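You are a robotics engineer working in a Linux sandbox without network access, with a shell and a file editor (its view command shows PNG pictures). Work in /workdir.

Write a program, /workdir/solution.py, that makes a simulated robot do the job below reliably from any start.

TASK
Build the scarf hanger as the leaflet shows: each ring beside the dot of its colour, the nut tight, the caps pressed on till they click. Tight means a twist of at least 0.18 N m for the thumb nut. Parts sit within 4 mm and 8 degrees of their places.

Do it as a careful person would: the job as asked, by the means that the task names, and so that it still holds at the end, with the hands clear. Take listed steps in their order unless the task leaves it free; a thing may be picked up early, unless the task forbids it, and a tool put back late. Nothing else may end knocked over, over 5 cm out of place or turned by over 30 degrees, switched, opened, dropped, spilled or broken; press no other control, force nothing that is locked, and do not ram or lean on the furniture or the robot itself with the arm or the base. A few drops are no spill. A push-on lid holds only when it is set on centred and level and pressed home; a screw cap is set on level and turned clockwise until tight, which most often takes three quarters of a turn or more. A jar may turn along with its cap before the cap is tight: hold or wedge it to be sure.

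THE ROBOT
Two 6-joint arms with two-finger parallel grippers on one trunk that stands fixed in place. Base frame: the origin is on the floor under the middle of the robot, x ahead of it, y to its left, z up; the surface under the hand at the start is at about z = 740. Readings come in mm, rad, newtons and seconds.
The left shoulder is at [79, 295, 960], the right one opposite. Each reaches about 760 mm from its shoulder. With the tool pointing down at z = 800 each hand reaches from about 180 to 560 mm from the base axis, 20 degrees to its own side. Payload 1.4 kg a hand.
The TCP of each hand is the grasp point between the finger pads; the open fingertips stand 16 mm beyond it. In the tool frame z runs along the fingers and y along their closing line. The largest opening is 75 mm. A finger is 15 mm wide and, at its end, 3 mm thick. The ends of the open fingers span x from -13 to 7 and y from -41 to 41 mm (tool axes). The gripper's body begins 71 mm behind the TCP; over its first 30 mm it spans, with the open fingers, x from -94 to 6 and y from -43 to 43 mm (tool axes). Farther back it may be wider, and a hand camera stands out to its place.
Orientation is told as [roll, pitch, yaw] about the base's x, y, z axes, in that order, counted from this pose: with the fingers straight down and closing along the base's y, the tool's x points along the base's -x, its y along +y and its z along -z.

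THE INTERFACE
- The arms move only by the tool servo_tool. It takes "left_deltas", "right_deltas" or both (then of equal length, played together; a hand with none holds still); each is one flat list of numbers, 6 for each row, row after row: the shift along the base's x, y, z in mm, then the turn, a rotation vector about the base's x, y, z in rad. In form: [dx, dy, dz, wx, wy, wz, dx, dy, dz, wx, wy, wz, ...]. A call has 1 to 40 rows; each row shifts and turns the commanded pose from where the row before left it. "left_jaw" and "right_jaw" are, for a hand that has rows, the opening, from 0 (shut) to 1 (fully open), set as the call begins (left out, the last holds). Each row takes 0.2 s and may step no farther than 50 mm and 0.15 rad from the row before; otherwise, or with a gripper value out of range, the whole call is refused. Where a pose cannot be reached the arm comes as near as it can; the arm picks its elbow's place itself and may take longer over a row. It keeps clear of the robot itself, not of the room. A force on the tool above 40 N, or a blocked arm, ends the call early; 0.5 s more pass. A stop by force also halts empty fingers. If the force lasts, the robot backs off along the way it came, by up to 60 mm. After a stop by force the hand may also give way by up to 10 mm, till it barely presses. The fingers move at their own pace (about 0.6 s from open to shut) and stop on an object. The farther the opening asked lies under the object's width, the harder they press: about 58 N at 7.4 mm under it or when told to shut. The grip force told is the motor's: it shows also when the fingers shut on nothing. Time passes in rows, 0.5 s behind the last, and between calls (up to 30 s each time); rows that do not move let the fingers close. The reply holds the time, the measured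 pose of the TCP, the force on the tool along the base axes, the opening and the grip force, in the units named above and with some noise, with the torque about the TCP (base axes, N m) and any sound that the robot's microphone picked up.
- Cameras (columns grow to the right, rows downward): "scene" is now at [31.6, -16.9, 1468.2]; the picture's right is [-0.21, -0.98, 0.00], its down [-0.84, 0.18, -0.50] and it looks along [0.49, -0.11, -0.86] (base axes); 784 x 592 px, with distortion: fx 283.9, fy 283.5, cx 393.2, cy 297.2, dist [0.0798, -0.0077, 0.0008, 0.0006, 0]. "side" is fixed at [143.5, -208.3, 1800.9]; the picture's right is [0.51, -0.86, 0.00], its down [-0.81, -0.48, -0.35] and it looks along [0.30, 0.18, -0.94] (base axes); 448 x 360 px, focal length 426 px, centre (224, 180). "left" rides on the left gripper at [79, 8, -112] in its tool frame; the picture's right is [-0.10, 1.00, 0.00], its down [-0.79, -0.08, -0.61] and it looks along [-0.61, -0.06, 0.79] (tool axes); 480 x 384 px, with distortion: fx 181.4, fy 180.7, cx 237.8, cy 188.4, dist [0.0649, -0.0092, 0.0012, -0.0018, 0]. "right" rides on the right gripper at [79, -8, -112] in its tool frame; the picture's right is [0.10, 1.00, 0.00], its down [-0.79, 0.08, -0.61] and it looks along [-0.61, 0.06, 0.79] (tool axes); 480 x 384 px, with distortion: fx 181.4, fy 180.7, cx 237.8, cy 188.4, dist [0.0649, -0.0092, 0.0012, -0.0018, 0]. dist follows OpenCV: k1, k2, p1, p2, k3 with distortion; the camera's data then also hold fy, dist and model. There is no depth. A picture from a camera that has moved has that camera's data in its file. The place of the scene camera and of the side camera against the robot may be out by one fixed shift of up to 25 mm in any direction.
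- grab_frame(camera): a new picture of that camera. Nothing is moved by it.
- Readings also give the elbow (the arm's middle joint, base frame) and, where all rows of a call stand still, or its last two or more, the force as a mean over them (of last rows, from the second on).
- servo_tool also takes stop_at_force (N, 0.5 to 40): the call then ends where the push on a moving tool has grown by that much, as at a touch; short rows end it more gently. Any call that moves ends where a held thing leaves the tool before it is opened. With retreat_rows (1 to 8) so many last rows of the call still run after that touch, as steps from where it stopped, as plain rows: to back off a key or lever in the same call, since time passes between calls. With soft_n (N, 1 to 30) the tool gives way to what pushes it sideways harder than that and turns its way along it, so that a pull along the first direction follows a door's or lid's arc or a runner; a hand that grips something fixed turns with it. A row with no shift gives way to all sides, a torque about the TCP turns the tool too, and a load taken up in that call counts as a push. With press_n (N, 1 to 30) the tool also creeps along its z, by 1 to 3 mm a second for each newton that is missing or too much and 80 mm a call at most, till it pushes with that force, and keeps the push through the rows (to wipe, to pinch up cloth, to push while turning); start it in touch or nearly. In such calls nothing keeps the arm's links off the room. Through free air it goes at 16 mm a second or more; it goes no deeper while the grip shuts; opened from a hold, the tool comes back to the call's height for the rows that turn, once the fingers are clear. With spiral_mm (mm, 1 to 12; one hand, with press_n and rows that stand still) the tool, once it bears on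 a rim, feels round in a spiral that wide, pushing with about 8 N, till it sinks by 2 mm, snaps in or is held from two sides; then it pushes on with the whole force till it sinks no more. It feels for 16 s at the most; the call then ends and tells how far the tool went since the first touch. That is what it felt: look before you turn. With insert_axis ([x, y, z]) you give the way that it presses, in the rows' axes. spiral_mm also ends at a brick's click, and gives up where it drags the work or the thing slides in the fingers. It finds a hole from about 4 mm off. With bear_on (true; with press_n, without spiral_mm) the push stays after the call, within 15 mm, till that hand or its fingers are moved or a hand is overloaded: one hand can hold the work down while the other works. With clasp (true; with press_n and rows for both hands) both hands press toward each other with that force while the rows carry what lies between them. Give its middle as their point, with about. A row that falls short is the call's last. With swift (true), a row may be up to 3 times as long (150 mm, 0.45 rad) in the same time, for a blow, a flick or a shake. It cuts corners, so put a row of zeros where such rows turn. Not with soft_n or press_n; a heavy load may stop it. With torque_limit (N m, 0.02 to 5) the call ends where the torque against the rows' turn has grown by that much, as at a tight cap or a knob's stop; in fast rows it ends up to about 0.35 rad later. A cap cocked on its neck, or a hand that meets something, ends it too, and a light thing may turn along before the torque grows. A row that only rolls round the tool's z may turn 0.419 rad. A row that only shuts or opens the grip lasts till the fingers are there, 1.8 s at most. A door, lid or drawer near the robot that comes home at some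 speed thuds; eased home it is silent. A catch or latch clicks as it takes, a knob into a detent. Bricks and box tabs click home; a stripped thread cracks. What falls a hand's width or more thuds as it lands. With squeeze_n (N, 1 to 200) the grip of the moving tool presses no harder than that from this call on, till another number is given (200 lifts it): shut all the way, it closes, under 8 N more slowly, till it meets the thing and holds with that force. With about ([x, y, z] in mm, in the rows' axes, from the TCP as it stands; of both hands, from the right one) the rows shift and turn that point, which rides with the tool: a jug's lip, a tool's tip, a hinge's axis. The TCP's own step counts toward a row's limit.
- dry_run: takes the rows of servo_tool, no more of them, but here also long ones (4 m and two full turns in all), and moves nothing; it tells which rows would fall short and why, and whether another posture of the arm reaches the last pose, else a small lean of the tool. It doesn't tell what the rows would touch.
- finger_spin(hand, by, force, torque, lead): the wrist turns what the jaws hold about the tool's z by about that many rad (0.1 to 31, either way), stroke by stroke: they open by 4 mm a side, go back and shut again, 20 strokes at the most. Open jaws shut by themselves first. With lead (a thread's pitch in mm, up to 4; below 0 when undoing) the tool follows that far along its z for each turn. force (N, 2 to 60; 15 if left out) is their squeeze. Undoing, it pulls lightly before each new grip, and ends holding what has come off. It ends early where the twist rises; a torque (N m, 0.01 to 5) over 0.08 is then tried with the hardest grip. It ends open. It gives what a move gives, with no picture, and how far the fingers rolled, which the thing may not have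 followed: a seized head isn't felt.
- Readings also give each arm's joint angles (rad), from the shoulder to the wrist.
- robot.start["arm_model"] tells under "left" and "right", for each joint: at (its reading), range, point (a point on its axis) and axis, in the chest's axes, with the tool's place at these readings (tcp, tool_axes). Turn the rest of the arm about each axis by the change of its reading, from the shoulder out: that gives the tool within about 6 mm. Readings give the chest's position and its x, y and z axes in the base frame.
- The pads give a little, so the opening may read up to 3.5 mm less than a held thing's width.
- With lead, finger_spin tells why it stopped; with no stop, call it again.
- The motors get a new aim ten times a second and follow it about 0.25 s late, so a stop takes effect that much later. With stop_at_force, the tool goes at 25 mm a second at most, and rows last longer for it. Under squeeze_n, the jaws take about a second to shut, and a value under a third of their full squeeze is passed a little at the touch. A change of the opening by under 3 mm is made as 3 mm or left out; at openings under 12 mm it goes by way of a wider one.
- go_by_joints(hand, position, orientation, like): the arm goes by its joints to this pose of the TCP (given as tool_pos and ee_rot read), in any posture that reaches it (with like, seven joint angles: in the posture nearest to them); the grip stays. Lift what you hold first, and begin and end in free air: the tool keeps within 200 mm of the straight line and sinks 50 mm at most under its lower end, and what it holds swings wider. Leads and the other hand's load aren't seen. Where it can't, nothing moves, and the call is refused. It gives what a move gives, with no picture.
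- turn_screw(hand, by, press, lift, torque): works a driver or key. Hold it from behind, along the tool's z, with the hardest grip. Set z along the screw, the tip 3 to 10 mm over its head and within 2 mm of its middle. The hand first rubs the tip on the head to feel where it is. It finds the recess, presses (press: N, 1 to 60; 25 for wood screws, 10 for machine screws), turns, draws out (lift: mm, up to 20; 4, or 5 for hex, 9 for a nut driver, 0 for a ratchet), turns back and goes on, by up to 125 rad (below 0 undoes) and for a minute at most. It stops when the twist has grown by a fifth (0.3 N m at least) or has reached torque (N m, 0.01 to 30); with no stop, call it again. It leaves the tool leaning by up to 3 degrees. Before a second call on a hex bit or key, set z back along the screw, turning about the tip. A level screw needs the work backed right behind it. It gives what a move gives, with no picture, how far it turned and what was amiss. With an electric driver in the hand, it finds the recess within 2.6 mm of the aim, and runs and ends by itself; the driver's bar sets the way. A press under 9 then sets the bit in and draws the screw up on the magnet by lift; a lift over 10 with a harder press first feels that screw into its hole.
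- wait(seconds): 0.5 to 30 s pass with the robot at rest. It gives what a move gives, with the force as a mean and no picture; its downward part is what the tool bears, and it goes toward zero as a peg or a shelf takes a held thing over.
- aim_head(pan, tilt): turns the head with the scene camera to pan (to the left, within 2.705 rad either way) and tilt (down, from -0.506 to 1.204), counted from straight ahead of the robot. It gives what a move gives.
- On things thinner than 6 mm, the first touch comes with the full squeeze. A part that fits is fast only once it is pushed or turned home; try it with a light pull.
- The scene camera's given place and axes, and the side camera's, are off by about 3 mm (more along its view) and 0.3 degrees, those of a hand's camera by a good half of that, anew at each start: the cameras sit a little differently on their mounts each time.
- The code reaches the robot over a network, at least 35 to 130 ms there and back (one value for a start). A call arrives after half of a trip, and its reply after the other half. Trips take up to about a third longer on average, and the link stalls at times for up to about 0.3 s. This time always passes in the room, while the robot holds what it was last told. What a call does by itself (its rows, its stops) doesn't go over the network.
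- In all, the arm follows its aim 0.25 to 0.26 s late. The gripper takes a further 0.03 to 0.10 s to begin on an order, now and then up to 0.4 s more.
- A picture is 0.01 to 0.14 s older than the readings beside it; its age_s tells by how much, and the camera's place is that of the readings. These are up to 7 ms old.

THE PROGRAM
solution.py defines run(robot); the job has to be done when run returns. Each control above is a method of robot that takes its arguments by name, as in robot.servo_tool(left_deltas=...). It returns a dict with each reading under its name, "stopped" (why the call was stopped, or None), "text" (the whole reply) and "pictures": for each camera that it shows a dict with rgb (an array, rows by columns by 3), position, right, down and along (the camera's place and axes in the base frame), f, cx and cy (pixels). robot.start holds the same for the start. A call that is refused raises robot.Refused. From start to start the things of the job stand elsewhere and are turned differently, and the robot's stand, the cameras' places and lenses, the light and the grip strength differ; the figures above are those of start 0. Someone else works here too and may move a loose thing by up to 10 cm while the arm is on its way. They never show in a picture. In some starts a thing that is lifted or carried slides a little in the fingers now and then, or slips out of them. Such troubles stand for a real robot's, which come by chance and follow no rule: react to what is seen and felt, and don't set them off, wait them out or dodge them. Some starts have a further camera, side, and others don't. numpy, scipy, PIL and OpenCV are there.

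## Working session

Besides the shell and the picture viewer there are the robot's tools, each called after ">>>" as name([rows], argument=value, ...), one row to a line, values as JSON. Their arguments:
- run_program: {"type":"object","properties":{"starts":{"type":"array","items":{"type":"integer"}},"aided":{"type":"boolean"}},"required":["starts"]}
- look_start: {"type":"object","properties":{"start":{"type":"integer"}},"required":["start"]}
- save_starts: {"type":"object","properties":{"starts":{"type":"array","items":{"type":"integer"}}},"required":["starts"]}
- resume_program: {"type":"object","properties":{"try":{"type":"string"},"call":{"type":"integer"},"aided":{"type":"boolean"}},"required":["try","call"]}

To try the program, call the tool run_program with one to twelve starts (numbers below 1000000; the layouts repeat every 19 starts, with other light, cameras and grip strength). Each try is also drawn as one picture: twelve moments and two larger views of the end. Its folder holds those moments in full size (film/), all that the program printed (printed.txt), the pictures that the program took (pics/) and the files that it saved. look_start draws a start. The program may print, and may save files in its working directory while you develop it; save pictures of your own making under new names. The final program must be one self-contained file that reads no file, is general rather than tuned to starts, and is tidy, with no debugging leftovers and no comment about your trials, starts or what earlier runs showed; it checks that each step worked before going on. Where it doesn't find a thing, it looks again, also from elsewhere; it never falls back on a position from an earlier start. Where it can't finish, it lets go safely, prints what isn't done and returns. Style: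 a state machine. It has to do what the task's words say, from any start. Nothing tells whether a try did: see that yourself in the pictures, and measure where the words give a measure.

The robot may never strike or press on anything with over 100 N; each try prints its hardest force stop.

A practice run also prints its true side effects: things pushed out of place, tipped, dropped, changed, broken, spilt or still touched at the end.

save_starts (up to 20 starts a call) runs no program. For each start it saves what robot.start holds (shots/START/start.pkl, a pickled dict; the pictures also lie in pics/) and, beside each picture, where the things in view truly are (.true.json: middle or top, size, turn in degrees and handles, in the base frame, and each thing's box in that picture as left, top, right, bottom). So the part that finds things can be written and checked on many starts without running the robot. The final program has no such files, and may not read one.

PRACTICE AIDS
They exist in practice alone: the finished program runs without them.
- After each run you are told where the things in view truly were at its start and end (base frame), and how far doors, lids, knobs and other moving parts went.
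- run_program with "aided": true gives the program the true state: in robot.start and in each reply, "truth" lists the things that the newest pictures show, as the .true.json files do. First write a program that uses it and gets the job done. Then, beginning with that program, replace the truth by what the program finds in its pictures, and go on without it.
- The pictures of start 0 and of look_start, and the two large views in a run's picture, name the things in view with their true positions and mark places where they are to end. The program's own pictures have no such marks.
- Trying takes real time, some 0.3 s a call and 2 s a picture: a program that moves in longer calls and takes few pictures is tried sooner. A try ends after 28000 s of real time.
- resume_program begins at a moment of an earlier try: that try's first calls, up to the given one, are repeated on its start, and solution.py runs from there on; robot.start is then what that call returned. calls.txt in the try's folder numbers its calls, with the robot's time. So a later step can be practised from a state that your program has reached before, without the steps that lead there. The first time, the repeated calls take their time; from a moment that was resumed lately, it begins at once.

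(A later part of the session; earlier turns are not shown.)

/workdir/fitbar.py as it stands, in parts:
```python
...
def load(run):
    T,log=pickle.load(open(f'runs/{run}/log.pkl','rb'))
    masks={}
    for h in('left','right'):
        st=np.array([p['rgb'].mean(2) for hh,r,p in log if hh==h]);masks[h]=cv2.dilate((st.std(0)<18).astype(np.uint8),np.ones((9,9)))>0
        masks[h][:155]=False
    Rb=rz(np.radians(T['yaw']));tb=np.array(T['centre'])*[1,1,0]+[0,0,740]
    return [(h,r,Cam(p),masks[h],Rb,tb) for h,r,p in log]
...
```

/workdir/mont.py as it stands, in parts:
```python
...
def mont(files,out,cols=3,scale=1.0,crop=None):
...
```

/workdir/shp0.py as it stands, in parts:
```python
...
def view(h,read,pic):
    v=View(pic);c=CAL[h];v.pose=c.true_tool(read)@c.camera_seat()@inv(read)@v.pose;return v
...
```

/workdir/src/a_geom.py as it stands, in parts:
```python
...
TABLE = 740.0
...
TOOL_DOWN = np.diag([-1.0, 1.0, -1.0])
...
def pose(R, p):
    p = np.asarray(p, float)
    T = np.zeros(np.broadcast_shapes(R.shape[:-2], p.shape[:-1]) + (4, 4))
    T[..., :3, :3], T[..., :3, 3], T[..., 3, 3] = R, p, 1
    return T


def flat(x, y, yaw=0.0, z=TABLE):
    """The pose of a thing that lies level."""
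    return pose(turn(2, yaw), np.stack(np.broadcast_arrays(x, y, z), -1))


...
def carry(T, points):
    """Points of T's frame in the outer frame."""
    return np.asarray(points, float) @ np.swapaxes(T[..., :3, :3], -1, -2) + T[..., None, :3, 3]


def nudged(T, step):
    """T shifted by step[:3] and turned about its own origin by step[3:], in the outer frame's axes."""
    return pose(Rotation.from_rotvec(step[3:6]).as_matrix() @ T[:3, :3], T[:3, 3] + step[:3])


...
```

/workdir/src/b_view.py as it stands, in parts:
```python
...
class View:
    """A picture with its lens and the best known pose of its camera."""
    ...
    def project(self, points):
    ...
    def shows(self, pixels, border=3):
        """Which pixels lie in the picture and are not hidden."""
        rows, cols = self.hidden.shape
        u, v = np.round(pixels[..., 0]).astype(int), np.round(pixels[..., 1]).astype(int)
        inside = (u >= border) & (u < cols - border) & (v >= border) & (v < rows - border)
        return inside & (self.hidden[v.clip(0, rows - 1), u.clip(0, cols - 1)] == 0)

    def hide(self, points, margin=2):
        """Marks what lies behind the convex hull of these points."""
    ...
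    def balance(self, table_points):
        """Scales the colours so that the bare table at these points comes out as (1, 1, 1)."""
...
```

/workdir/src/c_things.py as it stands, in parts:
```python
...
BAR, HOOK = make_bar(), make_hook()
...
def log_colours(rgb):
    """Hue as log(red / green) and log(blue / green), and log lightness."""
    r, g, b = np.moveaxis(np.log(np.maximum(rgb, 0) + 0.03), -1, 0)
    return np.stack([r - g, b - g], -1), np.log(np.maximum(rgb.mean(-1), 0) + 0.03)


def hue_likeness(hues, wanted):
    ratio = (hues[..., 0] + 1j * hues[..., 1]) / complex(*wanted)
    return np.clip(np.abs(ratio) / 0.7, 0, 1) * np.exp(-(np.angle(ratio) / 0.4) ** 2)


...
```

```bash
cd /workdir; cat src/b_view.py; cat src/c_things.py
```

```text
# ---------------------------------------------------------------- pictures

class View:
    """A picture with its lens and the best known pose of its camera."""

    def __init__(self, picture):
        self.rgb = np.asarray(picture["rgb"], np.float32)
        u, _, v = np.linalg.svd(np.array([picture["right"], picture["down"], picture["along"]], float).T)
        self.pose = pose(u @ v, picture["position"])
        self.focal = np.array([picture["f"], picture.get("fy", picture["f"])])
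        self.centre = np.array([picture["cx"], picture["cy"]])
        self.dist = np.array(picture.get("dist", np.zeros(5)), float)
        self.hidden = np.zeros(self.rgb.shape[:2], np.uint8)

    def project(self, points):
        c = (np.asarray(points, float) - self.pose[:3, 3]) @ self.pose[:3, :3]
        depth = np.maximum(c[..., 2], np.maximum(0.45 * np.hypot(c[..., 0], c[..., 1]), 1e-6))
        x, y = c[..., 0] / depth, c[..., 1] / depth
        k1, k2, p1, p2 = self.dist[:4]
        r = x * x + y * y
        g = 1 + k1 * r + k2 * r * r
        bent = [x * g + 2 * p1 * x * y + p2 * (r + 2 * x * x), y * g + p1 * (r + 2 * y * y) + 2 * p2 * x * y]
        return np.stack(bent, -1) * self.focal + self.centre

    def shows(self, pixels, border=3):
        """Which pixels lie in the picture and are not hidden."""
        rows, cols = self.hidden.shape
        u, v = np.round(pixels[..., 0]).astype(int), np.round(pixels[..., 1]).astype(int)
        inside = (u >= border) & (u < cols - border) & (v >= border) & (v < rows - border)
        return inside & (self.hidden[v.clip(0, rows - 1), u.clip(0, cols - 1)] == 0)

    def hide(self, points, margin=2):
        """Marks what lies behind the convex hull of these points."""
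        sight = points - self.pose[:3, 3]
        points = points[sight @ self.pose[:3, 2] > 0.2 * norm(sight, axis=1)]
        if len(points):
            hull = cv2.convexHull(np.round(self.project(points)).astype(np.int32))
            cv2.fillConvexPoly(self.hidden, hull, 1)
            cv2.polylines(self.hidden, [hull], True, 1, 2 * margin + 1)

    def balance(self, table_points):
        """Scales the colours so that the bare table at these points comes out as (1, 1, 1)."""
        pixels = self.project(table_points)
        pixels = pixels[self.shows(pixels)]
        colours = 1 + (self.colours(pixels) if len(pixels) > 30 else self.rgb[self.hidden == 0][::17])
        usual = np.median(colours, 0)
        for _ in range(3):
            apart = np.abs(np.log(colours / usual)).max(1)
            usual = np.median(colours[apart <= max(0.25, np.quantile(apart, 0.2))], 0)
        self.rgb = self.rgb / usual.astype(np.float32)

    def colours(self, pixels):
        at = [pixels[..., 1], pixels[..., 0]]
        return np.stack([map_coordinates(self.rgb[..., k], at, order=1, mode="nearest") for k in range(3)], -1)


# An outline has one row for each sample of an edge: its place (x, y), its outward normal (2), the
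# wall that stands on it (foot z, top z, rounding at the foot, rounding at the top) and the tint (3)
# that grows from the outside to the inside.

def line(a, b, count, wall, tint):
    """Samples along a straight edge that has the thing on its left."""
    a, b = np.array(a, float), np.array(b, float)
    along = (b - a) / norm(b - a)
    places = a + (b - a) * ((np.arange(count) + 0.5) / count)[:, None]
    return np.c_[places, np.tile(np.r_[along[1], -along[0], wall, tint], (count, 1))]


def arc(centre, radius, count, wall, tint, span=(0, 360), hollow=False):
    """Samples along a round edge; a hollow one has the thing on its outside."""
    angles = np.radians(span[0] + (span[1] - span[0]) * (np.arange(count) + 0.5) / count)
    out = np.c_[np.cos(angles), np.sin(angles)]
    return np.c_[centre + radius * out, -out if hollow else out, np.tile(np.r_[wall, tint], (count, 1))]


def mark(z):
    """The wall of a flat mark or of a sharp rim."""
    return z, z, 0, 0


def silhouette(outline, T, eye):
    """The points of an outline that bound the thing as seen from eye, and their outward normals."""
    local_eye = carry(inv(T), [eye])[0]
    out = np.c_[outline[:, 2:4], np.zeros(len(outline))]
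    foot, top, foot_round, top_round = outline[:, 4:8].T
    points = np.c_[outline[:, :2], top]
    normals = np.cross(np.cross(UP, out), local_eye - points)
    normals /= norm(normals, axis=1, keepdims=True)
    far = normals[:, 2] > 0
    points[:, 2] = np.where(far, top - top_round, foot + foot_round)
    points += np.where(far, top_round, foot_round)[:, None] * (normals - out)
    return carry(T, points), normals @ T[:3, :3].T


def find_edges(view, points, normals, tints, reach):
    """Seeks each edge within reach pixels across its expected place. Gives which were in view, how far
    off each was found, how strong it was, and the pixels that it shifts for each mm of the point."""
    pixels = view.project(points)
    slopes = np.stack([view.project(points + 0.1 * axis) - pixels for axis in np.eye(3)], -1) / 0.1
    along = np.einsum("nij,nj->ni", slopes, np.cross(normals, points - view.pose[:3, 3]))
    along /= norm(along, axis=1, keepdims=True) + 1e-9
    across = along[:, ::-1] * [1, -1]
    across *= np.sign(np.einsum("ni,nij,nj->n", across, slopes, normals))[:, None]
    half = 2 if reach < 4 else 4
    steps = 0.5 * np.arange(-int(2 * reach) - half - 1, int(2 * reach) + half + 2)
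    grid = pixels[:, None, None] + across[:, None, None] * steps[:, None, None]
    grid = grid + along[:, None, None] * np.array([[-0.9], [0], [0.9]])
    profile = np.einsum("nsak,nk->ns", view.colours(grid), tints) / 3
    profile = cv2.GaussianBlur(profile, (5, 1), 1.0, borderType=cv2.BORDER_REPLICATE)
    drop, steps = profile[:, :-2 * half] - profile[:, 2 * half:], steps[half:-half]
    best = np.argmax(drop[:, 1:-1] * np.exp(-0.5 * (steps[1:-1] / reach) ** 2), 1) + 1
    before, peak, after = (drop[np.arange(len(best)), best + k] for k in (-1, 0, 1))
    offsets = steps[best] + 0.25 * np.clip((before - after) / np.minimum(before - 2 * peak + after, -1e-9), -2, 2)
    strength = np.where((peak >= before) & (peak >= after), peak, 0)
    return view.shows(pixels), offsets, strength, np.einsum("ni,nij->nj", across, slopes)


class Fit:
    """An outline fitted to the edges in a picture, from an expected pose with the given spread.

    The seventh unknown is the swelling of the outline by blur, in pixels."""
    EDGE_NOISE, SWELL, FAINT = 0.35, 0.25, 0.03

    def __init__(self, view, outline, expected, spread, reaches=(6, 4, 2.5, 1.5, 1.5), begin=None):
        self.pose, self.swell = expected if begin is None else begin, 0.0
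        prior = np.diag(np.r_[spread, self.SWELL] ** -2.0)
        for reach in reaches:
            points, normals = silhouette(outline, self.pose, view.pose[:3, 3])
            self.seen, offsets, strength, slopes = find_edges(view, points, normals, outline[:, 8:], reach)
            found = self.seen & (strength > self.FAINT)
            J = np.c_[slopes, np.cross(points - self.pose[:3, 3], slopes), np.ones(len(points))]
            pull = prior @ np.r_[gap(expected, self.pose), 0]
            noise, step = max(self.EDGE_NOISE, reach / 5), np.r_[np.zeros(6), self.swell]
            for scale in (3, 1.5, 1, 1, 1):
                weights = found / ((scale * noise) ** 2 + (offsets - J @ step) ** 2)
                self.information = (J.T * weights) @ J
                step = np.linalg.solve(self.information + prior, J.T @ (weights * offsets) + pull)
            self.pose, self.swell = nudged(self.pose, step), step[6]
        self.misses = offsets - J @ step
        self.agree = found & (np.abs(self.misses) < 0.8)
        self.count = int(self.agree.sum())
        self.share = self.count / max(self.seen.sum(), 1)


# ---------------------------------------------------------------- the things

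# The bar's frame: x along it, y toward the hook. A part's frame stands under its hole.
BAR_TOP, TAB_FOOT, PEG_TOP, STUD_TOP = 11.0, 7.4, 19.1, 30.6
PEG_XS, PEG_Y, STUD_Y = (-156.0, -78.0, 0.0, 78.0, 156.0), -25.3, 18.25
DOT_SHIFT, DOT_Y, DOT_RADIUS = 19.5, -24.35, 7.3
RING_MIDDLE, RING_OUT, RING_IN = np.array([0.0, -43.2]), 28.8, 23.2
BOW_MIDDLE, BOW_OUT, BOW_IN = np.array([0.0, 68.0]), 28.6, 20.8
DISC_TOP = 8.8
LEAFLET_WIDTH, LEAFLET_HEIGHT, LEAFLET_DEPTH, LEAFLET_LEAN = 420.0, 305.0, 115.0, 0.26
TABLE_DEPTH = 395.0

DARKER, LIGHTER = -np.ones(3) / 3, np.ones(3) / 3
# For each colour: log(red / green) and log(blue / green) against the table, and the tint of its edges.
COLOURS = {"pink": ((0.36, 0.21), (0.7, -1.0, 0.3)), "orange": ((0.43, -0.51), (1.0, -0.7, -0.3)),
           "green": ((-0.42, -0.35), (-0.7, 1.0, -0.3)), "blue": ((-0.33, 0.47), (-0.9, 0.0, 0.9)),
           "purple": ((0.25, 0.58), (0.1, -1.0, 0.9))}


def disc_points(centre, radius, count=16):
    return arc(centre, radius, count, mark(0), LIGHTER)[:, :2]


def box_points(x0, x1, y0, y1):
    return np.array([[x0, y0], [x1, y0], [x1, y1], [x0, y1]], float)


class Kind:
    """What is known of a kind of thing: its rim, the marks on it, the convex pieces that it covers,
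    and its colour as (hue, how much lighter than its surroundings)."""

    def __init__(self, name, height, rim, marks, pieces, hue=None, light=0.0, is_round=False):
        self.name, self.height, self.rim, self.pieces = name, height, np.vstack(rim), pieces
        self.outline = np.vstack([self.rim] + marks)
        self.hue, self.light, self.is_round = hue, light, is_round
        self.middle = np.r_[(self.rim[:, :2].min(0) + self.rim[:, :2].max(0)) / 2, 0]


def hole(radius, z, tint=LIGHTER):
    return arc((0, 0), radius, 14, mark(z), tint, hollow=True)


def make_ring(colour):
    hue, tint = COLOURS[colour]
    wall, tab = (0, 11, 2.7, 2.0), (TAB_FOOT, 11, 0, 0)
    rim = [arc(RING_MIDDLE, RING_OUT, 44, wall, tint, (120, 420)),
           arc(RING_MIDDLE, RING_IN, 36, wall, tint, (120, 420), hollow=True),
           line((9, -13), (9, 9), 8, tab, tint), line((8, 10), (-8, 10), 6, tab, tint),
           line((-9, 9), (-9, -13), 8, tab, tint)]
    pieces = [disc_points(RING_MIDDLE, RING_OUT), box_points(-9, 9, -16, 10)]
    return Kind(colour + " ring", 11.0, rim, [hole(3.17, 11)], pieces, hue)


def make_hook():
    wall, tab = (0, 11, 2.8, 1.5), (TAB_FOOT, 11, 0, 0)
    rim = [arc(BOW_MIDDLE, BOW_OUT, 44, wall, DARKER, (-25, 185)),
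           arc(BOW_MIDDLE, BOW_IN, 32, wall, DARKER, (-25, 185), hollow=True),
           line((8.9, 38.1), (19.9, 48.1), 6, wall, DARKER), line((14.7, 53.9), (3.7, 43.9), 6, wall, DARKER),
           line((9, -9), (9, 27), 12, tab, DARKER), line((-8, -10.2), (8, -10.2), 6, tab, DARKER),
           line((-9, 27), (-9, -9), 12, tab, DARKER)]
    pieces = [disc_points(BOW_MIDDLE, BOW_OUT), box_points(-9, 9, -10, 44)]
    return Kind("hook", 11.0, rim, [hole(3.17, 11, 2 * LIGHTER)], pieces, light=-0.7)


def make_bar():
    top, wood = mark(BAR_TOP), (0.5, 0.3, -0.1)
    stretches = ((-190, -168), (-144, -90), (-66, -12), (12, 66), (90, 144), (168, 190))
    rim = [line((a, -37.5), (b, -37.5), (b - a) // 6, top, wood) for a, b in stretches]
    rim += [line((200, -29), (200, -14), 5, top, wood), line((-200, -14), (-200, -29), 5, top, wood),
            line((188, -2.4), (37, 34.6), 24, top, wood), line((-37, 34.6), (-188, -2.4), 24, top, wood),
            line((21, 37.5), (12, 37.5), 2, top, wood), line((-12, 37.5), (-21, 37.5), 2, top, wood)]
    marks = []
    for x, mouth, end, pin_y, pin_z, pin_radius in ([(x, -37.5, -13.75, PEG_Y, PEG_TOP, 1.6) for x in PEG_XS]
                                                    + [(0, 37.5, 5.0, STUD_Y, STUD_TOP, 2.1)]):
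        s = np.sign(end - mouth)
        marks += [line((x - 9.7 * s, mouth + 2 * s), (x - 9.7 * s, end - 2 * s), 5, top, LIGHTER),
                  line((x - 7.7 * s, end), (x + 7.7 * s, end), 4, top, LIGHTER),
                  line((x + 9.7 * s, end - 2 * s), (x + 9.7 * s, mouth + 2 * s), 5, top, LIGHTER),
                  arc((x, pin_y), pin_radius, 8, mark(pin_z), (0.1, 0.2, 0.5))]
    body = np.array([[-200, -37.5], [200, -37.5], [200, -5.4], [25, 37.5], [-25, 37.5], [-200, -5.4]])
    return Kind("bar", BAR_TOP, rim, marks, [body], (0.12, -0.21))


def make_leaflet_face():
    w, h = LEAFLET_WIDTH / 2, LEAFLET_HEIGHT
    return np.vstack([line((-w, 0), (w, 0), 30, mark(0), LIGHTER), line((w, 0), (w, h), 16, mark(0), LIGHTER),
                      line((w, h), (-w, h), 16, mark(0), LIGHTER), line((-w, h), (-w, 0), 16, mark(0), LIGHTER)])


BAR, HOOK = make_bar(), make_hook()
RINGS = {colour: make_ring(colour) for colour in COLOURS}
DISC = Kind("clamp disc", DISC_TOP, [arc((0, 0), 17.8, 40, (0, DISC_TOP, 2.0, 1.7), (1.0, -0.8, -0.2))],
            [hole(3.1, DISC_TOP, (0.7, 0, 0))], [disc_points((0, 0), 18)], (0.35, -0.24), is_round=True)
NUT = Kind("thumb nut", 12.6, [arc((0, 0), 13.7, 40, (4.0, 12.6, 0.5, 0.4), (0.6, 0.4, -1.0))],
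           [hole(2.8, 12.6, (0.4, 0.3, 0))], [disc_points((0, 0), 14)], (0.19, -0.87), is_round=True)
CAP = Kind("cap", 13.5, [arc((0, 0), 8.6, 32, (10.0, 13.5, 0.4, 4.5), (-0.2, 0.0, 1.0))],
           [], [disc_points((0, 0), 8.6)], light=0.3, is_round=True)
LEAFLET_FACE = make_leaflet_face()
LEAFLET_UPRIGHT = pose(turn(0, np.pi / 2 - LEAFLET_LEAN), (0, 0, 0))


def dot_outline(peg, colour):
    wood_to_dot = {"pink": (0.0, -0.3, 0.7), "orange": (0.4, -0.4, -0.6)}.get(colour, COLOURS[colour][1])
    return arc((PEG_XS[peg] + DOT_SHIFT, DOT_Y), DOT_RADIUS, 20, mark(BAR_TOP), wood_to_dot)


# ---------------------------------------------------------------- finding things

def log_colours(rgb):
    """Hue as log(red / green) and log(blue / green), and log lightness."""
    r, g, b = np.moveaxis(np.log(np.maximum(rgb, 0) + 0.03), -1, 0)
    return np.stack([r - g, b - g], -1), np.log(np.maximum(rgb.mean(-1), 0) + 0.03)


def hue_likeness(hues, wanted):
    ratio = (hues[..., 0] + 1j * hues[..., 1]) / complex(*wanted)
    return np.clip(np.abs(ratio) / 0.7, 0, 1) * np.exp(-(np.angle(ratio) / 0.4) ** 2)


class TopView:
    """A part of the table, as a view shows it, redrawn from straight above."""
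    STEP = 2.0

    def __init__(self, view, low, high, height=8.0):
        self.low = np.array(low, float)
        x, y = (np.arange(a, b, self.STEP) for a, b in zip(low, high))
        self.places = np.stack(np.meshgrid(x, y, [TABLE + height], indexing="ij"), -1)[:, :, 0]
        pixels = view.project(self.places).astype(np.float32)
        self.valid = view.shows(pixels, border=1)
        smooth = cv2.GaussianBlur(view.rgb, (0, 0), 0.6)
        self.hues, self.light = log_colours(cv2.remap(smooth, pixels[..., 0], pixels[..., 1], cv2.INTER_LINEAR))
        levels = np.clip(np.where(self.valid, self.light, 0) * 60 + 128, 0, 255).astype(np.uint8)
        self.contrast = self.light - (cv2.medianBlur(levels, 25) - 128.0) / 60

    def likeness(self, kind):
        if kind.hue is not None:
            return hue_likeness(self.hues, kind.hue)
        grey = np.exp(-(norm(self.hues - (-0.04, 0.06), axis=-1) / 0.2) ** 4)
        return np.clip(self.contrast / kind.light, 0, 1) * grey

    def matches(self, kind, count=1, yaws=None):
        """The level poses at which the kind's rim fits best, with their scores."""
        like = np.where(self.valid, self.likeness(kind), np.nan)
        seeds = cv2.dilate((like > 0.3).astype(np.uint8), np.ones((3, 3), np.uint8)) > 0
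        stride = 1 + int(np.sqrt(seeds.sum() / (6000 if kind.is_round else 1500)))
        seeds = np.argwhere(seeds[::stride, ::stride]) * stride
        if yaws is None:
            yaws = np.zeros(1) if kind.is_round else np.radians(np.arange(0, 360, 5))
        rim = kind.rim[::3]
        probes = np.array([rim[:, :2] - 2.8 * rim[:, 2:4], rim[:, :2] + 6.0 * rim[:, 2:4]])
        like = np.pad(like, 110, constant_values=np.nan)
        scores = np.zeros((len(seeds), len(yaws)))
        for k, yaw in enumerate(yaws):
            cells = seeds[:, None, None] + np.round(probes @ turn(2, yaw)[:2, :2].T / self.STEP).astype(int) + 110
            values = like[cells[..., 0], cells[..., 1]]
            shown = np.maximum(np.isfinite(values).sum(-1), [0.75 * len(rim), 1])
            scores[:, k] = (np.nansum(values, -1) / shown) @ [1, -1]
        found = []
        while len(found) < count and scores.size and scores.max() > 0:
            i, k = np.unravel_index(scores.argmax(), scores.shape)
            found.append((scores[i, k], flat(*(self.low + seeds[i] * self.STEP), yaws[k])))
            scores[norm(seeds - seeds[i], axis=1) * self.STEP < 15] = 0
        return found


def lying_spread(kind, shift=10.0, height=1.0, tilt=0.005):
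    return np.array([shift, shift, height, tilt, tilt, 1e-3 if kind.is_round else shift / 40])


def find_leaflet(view, low, high):
    """The pose of the middle of the leaflet's foot, with y pointing behind it."""
    light = log_colours(cv2.GaussianBlur(view.rgb, (0, 0), 1.0))[1]
    rim = LEAFLET_FACE[::2]
    probes = [carry(LEAFLET_UPRIGHT, np.c_[rim[:, :2] + k * rim[:, 2:4], np.zeros(len(rim))]) for k in (-6, 7)]
    x, y, yaw = np.meshgrid(np.arange(low[0], high[0], 8), np.arange(low[1], high[1], 8),
                            np.radians(np.arange(-116, -63, 2)))
    poses = flat(x.ravel(), y.ravel(), yaw.ravel())
    scores = []
    for some in np.array_split(poses, 20):
        inside, outside = (np.round(view.project(carry(some, p))).astype(int) for p in probes)
        inside, outside = (light[p[..., 1].clip(0, light.shape[0] - 1), p[..., 0].clip(0, light.shape[1] - 1)]
                           for p in (inside, outside))
        scores.append((np.clip(inside - outside, -0.25, 0.25) + np.clip(inside, -0.5, 0.3)).mean(1))
    best = poses[np.concatenate(scores).argmax()]
    fit = Fit(view, LEAFLET_FACE, best @ LEAFLET_UPRIGHT, [20, 20, 2, 0.02, 0.02, 0.1])
    return levelled(fit.pose @ inv(LEAFLET_UPRIGHT)) if fit.share > 0.4 else None


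def find_table(view, bar):
    """The corners of the table's top: it reaches from the bar as far as its colour does."""
    top = TopView(view, bar[:2, 3] - (350, 750), bar[:2, 3] + (150, 750), height=0)
    x, y = top.places[:, 0, 0], top.places[0, :, 1]
    lightness = np.median(top.light[:, np.abs(y - bar[1, 3]) < 280], 1)
    front = x[(lightness < -0.55) & (x < bar[0, 3])].max(initial=x[0]) + 1
    band = (x > front + 15) & (x < front + 200)
    hues, light = np.median(top.hues[band], 0), np.median(top.light[band], 0)
    other = (norm(hues, axis=1) > 0.1) | (np.abs(light - np.roll(light, 4)) > 0.2) | (np.abs(light) > 0.6)
    right = y[other & (y < bar[1, 3] - 150)].max(initial=y[0])
    left = y[other & (y > bar[1, 3] + 150)].min(initial=y[-1])
    return np.array([front, right]), np.array([front + TABLE_DEPTH, left])


def read_dots(view, bar):
    """The colour of the dot beside each peg."""
    hues = []
    for x in PEG_XS:
        patch = np.c_[disc_points((x + DOT_SHIFT, DOT_Y), 2.5), np.full(16, BAR_TOP)]
        hues.append(np.median(log_colours(view.colours(view.project(carry(bar, patch))))[0], 0))
    likeness = np.array([hue_likeness(np.array(hues), hue) for hue, _ in COLOURS.values()]).T
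    pegs, colours = linear_sum_assignment(likeness, maximize=True)
    return [list(COLOURS)[k] for k in colours] if likeness[pegs, colours].min() > 0.15 else None
```

```bash
cd /workdir; cat t_survey.py; cat exp_base.py; cat dev.py; cat mont.py
```

```text
for f in('a_geom','b_view','c_things'): exec(open(f'src/{f}.py').read())
import pickle,json,time,glob
np.set_printoptions(precision=1,suppress=True,linewidth=190)
def truth(s):
    T={}
    for f in sorted(glob.glob(f'shots/{s}/pics/*.true.json')):
        for t in json.load(open(f))['things']:
            if 'centre' in t: T[(t['name'],tuple(t['centre']))]=t
    return list(T.values())
for s in range(19):
    t0=time.time();d=pickle.load(open(f'shots/{s}/start.pkl','rb'));v=View(d['pictures']['scene']);tr=truth(s)
    X,Y=np.meshgrid(np.arange(380,560,6),np.arange(-350,350,6));v.balance(np.stack([X,Y,0*X+TABLE],-1).reshape(-1,3))
    top=TopView(v,(200,-400),(760,400),11);sc,T=top.matches(BAR)[0]
    f=Fit(v,BAR.outline,T,lying_spread(BAR,20,15));v.pose[:3,3]-=f.pose[:3,3]-T[:3,3]*[0,0,1]-f.pose[:3,3]*[1,1,0];bar=levelled(f.pose)
    b=[t for t in tr if t['name']=='hanger bar'][0];off=bar[:2,3]-b['centre'][:2]
    lo,hi=find_table(v,bar);lf=find_leaflet(v,(lo[0]+150,bar[1,3]-250),(hi[0]-60,bar[1,3]+250))
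    lt=[t for t in tr if t['name']=='leaflet']
    print(s,'bar %.2f %.2f dz %.1f'%(sc,f.share,f.pose[2,3]-TABLE),off,'%.1f'%(np.degrees(yaw_of(bar))-b['yaw']),'table',lo,hi[1]-lo[1],'leaf',None if lf is None else (carry(lf,[[0,57.5,0]])[0,:2]-off,round(np.degrees(yaw_of(lf)))),[(t['centre'][:2],t['yaw']) for t in lt],''.join(c[0] for c in read_dots(v,bar) or '?'))
    if lf is not None:
        f=Fit(v,LEAFLET_FACE,lf@LEAFLET_UPRIGHT,[20,20,2,.1,.1,.1]);print('   lean',np.degrees(np.arcsin(f.pose[2,2])).round(1),f.share.round(2),'top miss',np.median(f.misses[46:62]).round(2),end='')
        X,Y=np.meshgrid(np.linspace(-210,210,9),np.linspace(0,305,9));v.hide(carry(lf@LEAFLET_UPRIGHT,np.stack([X,Y,0*X],-1).reshape(-1,3)))
    top=TopView(v,lo-(10,70),hi+(5,70));o=''
    for k,n,name in [(r,1,'hanger ring') for r in RINGS.values()]+[(HOOK,1,'hanger hook'),(DISC,1,'clamp disc'),(NUT,1,'thumb nut'),(CAP,5,'ring cap')]:
        o+=' '+k.name[:3]
        for sc,T in top.matches(k,n+1):
            if sc<.25: continue
            f=Fit(v,k.outline,T,lying_spread(k),(2,1.5,1.5));c=carry(f.pose,[k.middle])[0,:2]-off
            e=min([norm(c-t['centre'][:2]) for t in tr if t['name']==name]+[999]);o+=' %.2f/%.1f:%.0f'%(sc,f.share,e)
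    print(o,'%.1fs'%(time.time()-t0))

import pickle
np.set_printoptions(precision=2,suppress=True,linewidth=170)
class X:
    def __init__(s,robot,h):
        s.robot,s.h=robot,h;s.take(robot.start);s.aim=s.read;s.log=[]
    def take(s,r):
        s.r=r;s.read=pose(Rotation.from_euler('xyz',r[s.h+'_ee_rot']).as_matrix()@TOOL_DOWN,r[s.h+'_tool_pos']);s.F=np.array(r[s.h+'_ft_force']);s.w=r[s.h+'_grip_width']
    def go(s,T,still=2,step=30,jaw=None,**k):
        g=gap(T,s.aim);n=int(max(norm(g[:3])/step,norm(g[3:])/.12))+1
        if jaw is not None: k[s.h+'_jaw']=jaw/75
        r=s.robot.servo_tool(**{s.h+'_deltas':[float(x) for x in list(g/n)*n+[0]*6*still]},**k);s.take(r);s.aim=s.read if r['stopped'] else T
        s.log.append(('go',s.aim,s.read,{k:v for k,v in r.items() if k!='truth'}));return r
    def snap(s,tag=''):
        g=s.robot.grab_frame(camera=s.h);s.log.append(('pic',tag,s.read,s.w,g['pictures'][s.h],g.get('truth')));return g
def tool(h,p,pitch=0,yaw=0):
    a=np.arctan2(*(np.array(p)-ARM_BASE[h])[1::-1])
    return pose(turn(2,a)@turn(1,-np.radians(pitch))@turn(2,np.radians(yaw))@TOOL_DOWN,p)
import numpy as np, cv2, pickle, json
from scipy.spatial.transform import Rotation as Rot
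np.set_printoptions(precision=2,suppress=True,linewidth=170)
R0=np.diag([-1.,1.,-1.])
def rot(v): return Rot.from_rotvec(v).as_matrix()
def rz(a): return rot([0,0,a])
class Cam:
    def __init__(s,p):
        s.rgb=p['rgb'];s.p=np.array(p['position'],float)
        R=np.array([p['right'],p['down'],p['along']],float).T
        u,_,v=np.linalg.svd(R);s.R=u@v
        s.K=np.array([[p['f'],0,p['cx']],[0,p.get('fy',p['f']),p['cy']],[0,0,1.]]);s.d=np.array(p.get('dist',[0]*5),float)
    def px(s,c):
        x=c[...,0]/c[...,2];y=c[...,1]/c[...,2];r=x*x+y*y;k1,k2,p1,p2,_=s.d
        g=1+k1*r+k2*r*r
        return np.stack([s.K[0,0]*(x*g+2*p1*x*y+p2*(r+2*x*x))+s.K[0,2],s.K[1,1]*(y*g+p1*(r+2*y*y)+2*p2*x*y)+s.K[1,2]],-1)
    def proj(s,P): return s.px((np.asarray(P,float)-s.p)@s.R)
    def ray(s,uv):
        u=cv2.undistortPointsIter(np.asarray(uv,float).reshape(-1,1,2),s.K,s.d,None,None,(3,30,1e-9)).reshape(-1,2)
        return np.c_[u,np.ones(len(u))]@s.R.T
    def plane(s,uv,z):
        r=s.ray(uv);return s.p+r*((z-s.p[2])/r[:,2:3])
def rectify(c,org,yaw,z,xr,yr,k):
    X,Y=np.meshgrid(np.arange(xr[0],xr[1],1/k),np.arange(yr[1],yr[0],-1/k))
    P=np.stack([X,Y,0*X],-1)@rz(yaw).T+[org[0],org[1],z]
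    uv=c.proj(P).astype(np.float32)
    return cv2.remap(c.rgb[...,::-1].copy(),uv[...,0],uv[...,1],cv2.INTER_CUBIC)
BASE={'left':np.array([60,300,960.]),'right':np.array([60,-300,960.])}
SG={'left':-1,'right':1}
def ry(a): return rot([0,a,0])
def rx(a): return rot([a,0,0])
def own(h,q):
    s=SG[h];return np.array([s*q[0],q[1],q[3]-np.pi/2,q[4]-np.pi/2,-s*(q[5]-np.pi/2),-s*q[6]])
def fk(h,a):
    R=rz(a[0]);p=BASE[h]+R@[20,0,0];R=R@ry(a[1]);p=p+R@[0,0,264];R=R@ry(a[2]);p=p+R@[245,0,60];R=R@ry(a[3]);p=p+R@[0,0,-74]
    R=R@rx(a[4])@rz(a[5]);return p+R@[-44,0,-166.3],R@R0
def ik(h,p,R):
    w=p+R@[-44,0,-166.3]-BASE[h];a=np.arctan2(w[1],w[0])
    b,c,d=Rot.from_matrix(rz(-a)@R@R0).as_euler('YXZ')
    r=np.hypot(w[0],w[1])-20+74*np.sin(b);z=w[2]+74*np.cos(b);D=np.hypot(r,z);F=np.hypot(245,60)
    if D>264+F: return None,D
    q2=np.arctan2(r,z)-np.arccos((264**2+D*D-F*F)/(2*264*D))
    q4=np.pi-np.arccos((264**2+F*F-D*D)/(2*264*F))-np.arctan2(245,60)
    return np.array([a,q2,q4,b-q2-q4,c,d]),D
def ok(h,p,R):
    a,D=ik(h,p,R)
    return a is not None and D<503 and a[3]<-0.08 and a[3]>-3.05 and abs(a[4])<1.45 and abs(a[5])<2.0 and a[2]<1.4
def pose(r,h): return np.array(r[h+'_tool_pos']),Rot.from_euler('xyz',r[h+'_ee_rot']).as_matrix()@R0
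import cv2,sys,numpy as np
def mont(files,out,cols=3,scale=1.0,crop=None):
    ims=[]
    for f in files:
        im=cv2.imread(f) if isinstance(f,str) else f
        if crop: im=im[crop[1]:crop[3],crop[0]:crop[2]]
        im=cv2.resize(im,None,fx=scale,fy=scale,interpolation=cv2.INTER_CUBIC)
        if ims and im.shape!=ims[0].shape: im=cv2.resize(im,ims[0].shape[1::-1])
        if isinstance(f,str): cv2.putText(im,f.split('/')[-1][:-4],(3,14),0,0.5,(0,255,255),1)
        ims.append(im)
    while len(ims)%cols: ims.append(np.zeros_like(ims[0]))
    cv2.imwrite(out,np.vstack([np.hstack(ims[i:i+cols]) for i in range(0,len(ims),cols)]))
if __name__=='__main__':
    cols=int(sys.argv[1]);scale=float(sys.argv[2]);crop=None;f=sys.argv[3:]
    if ',' in f[0]: crop=[int(x) for x in f[0].split(',')];f=f[1:]
    mont(f,'tmp/a.png',cols,scale,crop)
```

```bash
cd /workdir; cat shp0.py; cat fing.py; cat exp_cal.py | tail -40
```

```text
exec(open('src/a_geom.py').read());exec(open('src/b_view.py').read())
import pickle
from scipy.optimize import least_squares
np.set_printoptions(precision=2,suppress=True,linewidth=170)
O=pickle.load(open('tmp/true.pkl','rb'))
def calib(k):
    obs=[o for o in O[k*28:k*28+28] if o[6]>130];h=obs[0][0];c=Calibration(h)
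    read=np.array([pose(o[3],o[2]) for o in obs]);true=np.array([pose(o[5],o[4]) for o in obs])
    m=np.eye(4)
    def f(x):
        c.values=x*c.SPREAD
        return np.r_[(gap(c.true_tool(read)@c.camera_seat(),true)*[2,2,2,400,400,400]).ravel(),x]
    r=least_squares(f,np.zeros(18));f(r.x);return c
CAL={'left':calib(2),'right':calib(3)}
def view(h,read,pic):
    v=View(pic);c=CAL[h];v.pose=c.true_tool(read)@c.camera_seat()@inv(read)@v.pose;return v
LL,RL=pickle.load(open('runs/005_start14/log.pkl','rb'))
PV={}
for h,L in(('left',LL),('right',RL)):
    for e in L:
        if e[0]=='pic': PV.setdefault(e[1],[]).append((view(h,e[2],e[4]),e[5],CAL[h].true_tool(e[2])))
def rect(v,T,z,xr,yr,k):
    X,Y=np.meshgrid(np.arange(xr[0],xr[1],1/k),np.arange(yr[1],yr[0],-1/k))
    uv=v.project(carry(T,np.stack([X,Y,0*X+z],-1))).astype(np.float32)
    return cv2.remap(v.rgb[...,::-1].copy(),uv[...,0],uv[...,1],cv2.INTER_CUBIC)
if __name__=='__main__':
    ims=[]
    for v,T in [(PV['hook'][i][0],flat(603,378,np.radians(63))) for i in(1,2)]+[(PV['ring'][i][0],flat(396,-277,np.radians(19))) for i in(0,2)]:
        im=np.clip(rect(v,T,10.5,(-35,35),(-60,60),6)*2,0,255).astype(np.uint8)
        for x in range(-30,40,10): cv2.line(im,((x+35)*6,0),((x+35)*6,999),(0,255,0) if x else (0,0,255),1)
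        for y in range(-50,60,10): cv2.line(im,(0,(60-y)*6),(999,(60-y)*6),(0,255,0) if y else (0,0,255),1)
        ims.append(im)
    cv2.imwrite('tmp/a.png',np.hstack(ims))
exec(open('src/a_geom.py').read());exec(open('src/b_view.py').read())
import pickle,json
np.set_printoptions(precision=2,suppress=True,linewidth=170)
def tool(d,h): return pose(Rotation.from_euler('xyz',d[h+'_ee_rot']).as_matrix()@TOOL_DOWN,d[h+'_tool_pos'])
for run in('004_start10','004_start14'):
    T,log=pickle.load(open(f'runs/{run}/log.pkl','rb'))
    for h in HANDS:
        M=np.array([(inv(tool(r,h))@View(p).pose)[:3,3] for hh,r,p in log if hh==h]);d=pickle.load(open(f'shots/{run[9:]}/start.pkl','rb'))
        print(run,h,M.mean(0),M.std(0),(inv(tool(d,h))@View(d['pictures'][h]).pose)[:3,3])
V=[]
for s in range(19):
    d=pickle.load(open(f'shots/{s}/start.pkl','rb'))
    for h in HANDS:
        v=View(d['pictures'][h]);v.pose=inv(tool(d,h))@v.pose;v.rgb/=np.median(v.rgb[100:200,200:280]);V.append((h,v,v.pose[:3,3].copy()))
# polylines on the +y finger: inner face's far edge, tip, outer edge
A=np.array([[-24,37.5,-12],[-18,37.5,-5],[-12,37.5,2],[-7,37.5,8],[-2,37.5,14]]);B=np.array([[7,40.5,11],[7,42,5],[7,43.5,-1],[7,45,-7]]);C=np.array([[6,38.8,15.]])
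P=np.vstack([A,C,B]);N=np.array([[0,-1,0.]]*5+[[.8,0,.6]]+[[0,.9,.4]]*4)
def both(P): return np.vstack([P,P*[1,-1,1]])
sh=np.zeros((38,3))
for it in range(8):
    num=np.zeros(10);den=np.zeros(10);res=[]
    for i,(h,v,p0) in enumerate(V):
        for reach in ((5,3) if it==0 else (2,2)):
            v.pose[:3,3]=p0+sh[i]
            seen,off,st,sl=find_edges(v,both(P),both(N),np.tile(-np.ones(3)/3,(20,1)),reach)
            w=(st>.1)/(.3**2+off**2*(.1 if it<2 else 1));sh[i]-=np.linalg.solve((sl.T*w)@sl+np.eye(3)/9,sl.T@(w*off)+sh[i]/9)
        v.pose[:3,3]=p0+sh[i];seen,off,st,sl=find_edges(v,both(P),both(N),np.tile(-np.ones(3)/3,(20,1)),2)
        w=(st>.1)/(.3**2+off**2);g=(sl*both(N)).sum(1);num+=(w*g*off).reshape(2,10).sum(0);den+=(w*g*g).reshape(2,10).sum(0);res.append(np.where(st>.1,off,np.nan))
    P=P+N*(num/den)[:,None];m=sh.mean(0);m2=(sh[::2]+sh[1::2]).mean(0)/2;P=P-m*[1,0,1];sh-=m*[1,0,1]
print(P.round(2).tolist());print(sh[::2].mean(0),sh[1::2].mean(0),sh[::2].std(0),sh[1::2].std(0));res=np.array(res);print(np.nanmedian(np.abs(res),0));print(np.nanmedian(res[::2],0))
print('start10',sh[20],sh[21],'start14',sh[28],sh[29])
for k in(0,1):
    p=np.array([x[2] for x in V[k::2]]);print([np.corrcoef(p[:,j],sh[k::2,j])[0,1].round(2) for j in range(3)])
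def run(robot):
    last=[robot.start];log=[]
    def go(h,p,R,**k):
        p=np.array(p,float);p0,Q=pose(last[0],h)
        w=Rot.from_matrix(R@Q.T).as_rotvec();d=p-p0
        n=int(max(np.linalg.norm(d)/30,np.linalg.norm(w)/0.12))+1
        rows=list(np.r_[d,w]/n)*n+[0.]*12
        r=robot.servo_tool(**{h+'_deltas':[float(x) for x in rows]},**k);last[0]=r
        P,Q=pose(r,h)
        print(h,p,P-p,np.degrees(Rot.from_matrix(Q@R.T).as_rotvec()),r[h+'_ft_force'],r['stopped'])
        return r
    T=[t for t in robot.start['truth'] if t['name']=='hanger bar'][0]
    c=np.array(T['centre']);rng=np.random.default_rng(1)
    for h,s in(('left',1),('right',-1)):
        go(h,(300,-s*380,930),R0) if 0 else None
    go('left',(300,330,930),R0);go('right',(300,-380,930),R0)
    for h,s in(('left',1),('right',-1)):
        n=0
        while n<28:
            p=c+[rng.uniform(-50,50),rng.uniform(-150,150)+s*40,0];p[2]=rng.uniform(805,880)
            a=np.arctan2(*(p-BASE[h])[1::-1])
            R=rz(a)@ry(rng.uniform(-.4,.2))@rx(rng.uniform(-.15,.15))@rz(rng.uniform(-1.6,1.6))@R0
            w=p+R@[-44,0,-166];cam=p+R@[79,0,-112]
            if not ok(h,p,R) or w[0]>c[0]+70 or cam[0]>c[0]+80 or abs(Rot.from_matrix(R@R0).as_euler('xyz')[2])>1.2: continue
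            r=go(h,p,R);g=robot.grab_frame(camera=h);log.append((h,{k:v for k,v in r.items() if k!='truth'},g['pictures'][h]));n+=1
        go(h,(300,s*380,930),R0)
    pickle.dump((T,log),open('log.pkl','wb'))
```

View /workdir/start0/pics/000_scene.png

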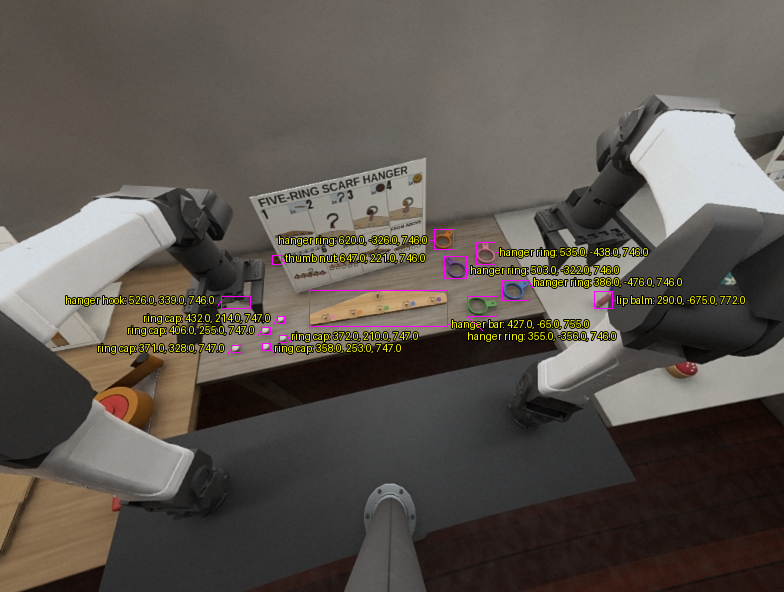

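```bash
cd /workdir; python3 - <<'E'
import re
s=open('src/a_geom.py').read()
s=s.replace('''    return pose(Rotation.from_rotvec(step[3:6]).as_matrix() @ T[:3, :3], T[:3, 3] + step[:3])''',
'''    step = np.asarray(step, float)
    return pose(Rotation.from_rotvec(step[..., 3:6]).as_matrix() @ T[..., :3, :3], T[..., :3, 3] + step[..., :3])''')
open('src/a_geom.py','w').write(s)
s=open('src/c_things.py').read()
s=s.replace("420.0, 305.0, 115.0, 0.26","420.0, 305.0, 115.0, 0.227")
s=s.replace('''def lying_spread(''','''def search(view, kind, expected, spread):
    """The pose about the expected one at which the kind's rim best bounds its colour."""
    like = hue_likeness(log_colours(cv2.GaussianBlur(view.rgb, (0, 0), 1.0))[0], kind.hue)
    rim, chance = kind.rim[::2], np.random.default_rng(0)
    steps = chance.normal(size=(4000, 6))
    for width in (14, 11, 8, 6, 5, 4, 3):
        poses, sides = nudged(expected, steps * spread), []
        for side in (-width, width):
            pixels = view.project(carry(poses, np.c_[rim[:, :2] + side * rim[:, 2:4], rim[:, 5]]))
            shown = view.shows(pixels)
            u, v = np.moveaxis(np.round(pixels).astype(int) * shown[..., None], -1, 0)
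            sides.append((like[v, u] * shown).sum(1) / (shown.sum(1) + 3))
        best = steps[np.argsort(sides[1] - sides[0] + 0.004 * (steps ** 2).sum(1))[:50]]
        steps = np.r_[best, chance.multivariate_normal(best.mean(0), 1.3 * np.cov(best.T), 1200)]
    return nudged(expected, best[:10].mean(0) * spread)


def lying_spread(''')
open('src/c_things.py','w').write(s)
E
cat > t_search.py <<'E'
for f in('a_geom','b_view','c_things'): exec(open(f'src/{f}.py').read())
import pickle,time
np.set_printoptions(precision=1,suppress=True,linewidth=190)
def tool(d,h): return pose(Rotation.from_euler('xyz',d[h+'_ee_rot']).as_matrix()@TOOL_DOWN,d[h+'_tool_pos'])
rng=np.random.default_rng(0)
for run in('004_start10','004_start14'):
    T,log=pickle.load(open(f'runs/{run}/log.pkl','rb'));bar=flat(*T['centre'][:2],np.radians(T['yaw']))
    o=[];t0=time.time()
    for h,r,p in log[::2]:
        v=View(p);t=tool(r,h)
        for s in(1,-1): v.hide(carry(t,np.array([(0,37.5,17),(7,41,12),(-8,37.5,12),(-60,37.5,-50),(10,37.5,-10),(-10,85,-55),(0,37.5,-70)])*[1,s,1]))
        X,Y=np.meshgrid(np.arange(-90,200,8),np.arange(-400,400,8));v.balance(np.stack([X+bar[0,3],Y+bar[1,3],0*X+TABLE],-1).reshape(-1,3))
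        e=nudged(bar,np.r_[rng.normal(size=2)*12,0,0,0,0]);sp=np.array([20,20,8,.05,.05,.06])
        b=search(v,BAR,e,sp);f=Fit(v,BAR.outline,e,sp*2,begin=b,reaches=(8,6,4,2.5,1.5,1.5))
        o.append('%d/%.2f'%(f.count,f.share))
    print(' '.join(o),(time.time()-t0)/28)
E
python3 t_search.py; python3 - <<'E'
import json,glob,numpy as np
for s in range(19):
    T={}
    for f in sorted(glob.glob(f'/workdir/shots/{s}/pics/*.true.json')):
        for t in json.load(open(f))['things']:
            if 'centre' in t: T[(t['name'],tuple(t['centre']))]=t
    job=[t for t in T.values() if t['name'] in('hanger ring','hanger hook','clamp disc','thumb nut','ring cap')]
    o=[]
    for t in T.values():
        if t in job or t['name'] in('hanger bar','leaflet'): continue
        d=min(np.hypot(*(np.array(t['centre'])-j['centre'])[:2]) for j in job)
        if d<330:o.append((t['name'],int(d),t['size']))
    print(s,o)
E
```

```text
66/0.75 130/0.86 111/0.91 181/0.89 165/0.86 46/0.33 131/0.88 110/0.89 106/0.56 77/0.81 149/0.89 183/0.90 145/0.82 60/0.40 86/0.95 131/0.81 180/0.86 142/0.93 178/0.78 135/0.87 190/0.82 127/0.84 120/0.85 67/0.34 171/0.78 195/0.87 71/0.49 195/0.83 0.09687618698392596
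140/0.81 101/0.90 107/0.97 166/0.91 57/0.42 34/0.23 56/0.36 117/0.90 166/0.90 146/0.83 132/0.94 106/0.91 43/0.26 142/0.79 147/0.94 75/0.55 197/0.89 133/0.91 181/0.85 84/0.38 217/0.94 194/0.92 216/0.92 82/0.44 54/0.37 40/0.32 87/0.98 75/0.58 0.09490007162094116
0 [('lip balm', 220, [18.0, 18.0, 64.0]), ('rolled undercap', 265, [35.0, 35.0, 70.0])]
1 [('lip balm', 267, [18.0, 18.0, 64.0]), ('scarf slide', 329, [32.0, 30.0, 20.0])]
2 [('lip balm', 203, [18.0, 18.0, 64.0]), ('rolled undercap', 262, [35.0, 35.0, 70.0])]
3 [('rolled undercap', 272, [35.0, 35.0, 70.0]), ('lip balm', 220, [18.0, 18.0, 64.0])]
4 [('rolled undercap', 234, [35.0, 35.0, 70.0])]
5 [('rolled undercap', 292, [35.0, 35.0, 70.0]), ('lip balm', 254, [18.0, 18.0, 64.0])]
6 [('red tape gun', 240, [307.0, 125.0, 58.0])]
7 [('lip balm', 247, [18.0, 18.0, 64.0]), ('scarf slide', 299, [32.0, 30.0, 20.0])]
8 [('red tape gun', 256, [307.0, 125.0, 58.0]), ('lip balm', 220, [18.0, 18.0, 64.0])]
9 [('lip balm', 255, [18.0, 18.0, 64.0]), ('rolled undercap', 304, [35.0, 35.0, 70.0])]
10 [('lip balm', 219, [18.0, 18.0, 64.0]), ('perfume roller', 324, [21.0, 21.0, 68.0])]
11 [('red tape gun', 219, [307.0, 125.0, 58.0])]
12 [('red tape gun', 280, [307.0, 125.0, 58.0])]
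13 [('rolled undercap', 299, [35.0, 35.0, 70.0]), ('lip balm', 248, [18.0, 18.0, 64.0])]
14 [('red tape gun', 202, [307.0, 125.0, 58.0])]
15 [('red tape gun', 284, [307.0, 125.0, 58.0])]
16 [('lip balm', 260, [18.0, 18.0, 64.0]), ('rolled undercap', 309, [35.0, 35.0, 70.0])]
17 []
18 [('red tape gun', 207, [307.0, 125.0, 58.0])]
```

```bash
cd /workdir; cat >> t_search.py <<'E'
E
python3 - <<'E'
s=open('/workdir/t_search.py').read()
s=s.replace("        o.append(","""        if f.share<.6:
            like=hue_likeness(log_colours(cv2.GaussianBlur(v.rgb,(0,0),1.0))[0],BAR.hue);im=np.repeat((like*200).astype(np.uint8)[...,None],3,2).copy();im[v.hidden>0]=(80,0,0)
            for P,c in((e,(0,255,255)),(b,(0,0,255)),(f.pose,(0,255,0))):
                for u in v.project(carry(P,BAR.rim[:,[0,1,5]])): cv2.circle(im,tuple(np.round(u).astype(int).tolist()),1,c,-1)
            ims.append(im)
        o.append(""").replace("rng=np","ims=[];rng=np")
s+="import mont;mont.mont(ims[:12],'tmp/a.png',4,.7)\n"
open('/workdir/t_search.py','w').write(s)
E
python3 t_search.py >/dev/null
```

```text
(no output)
```

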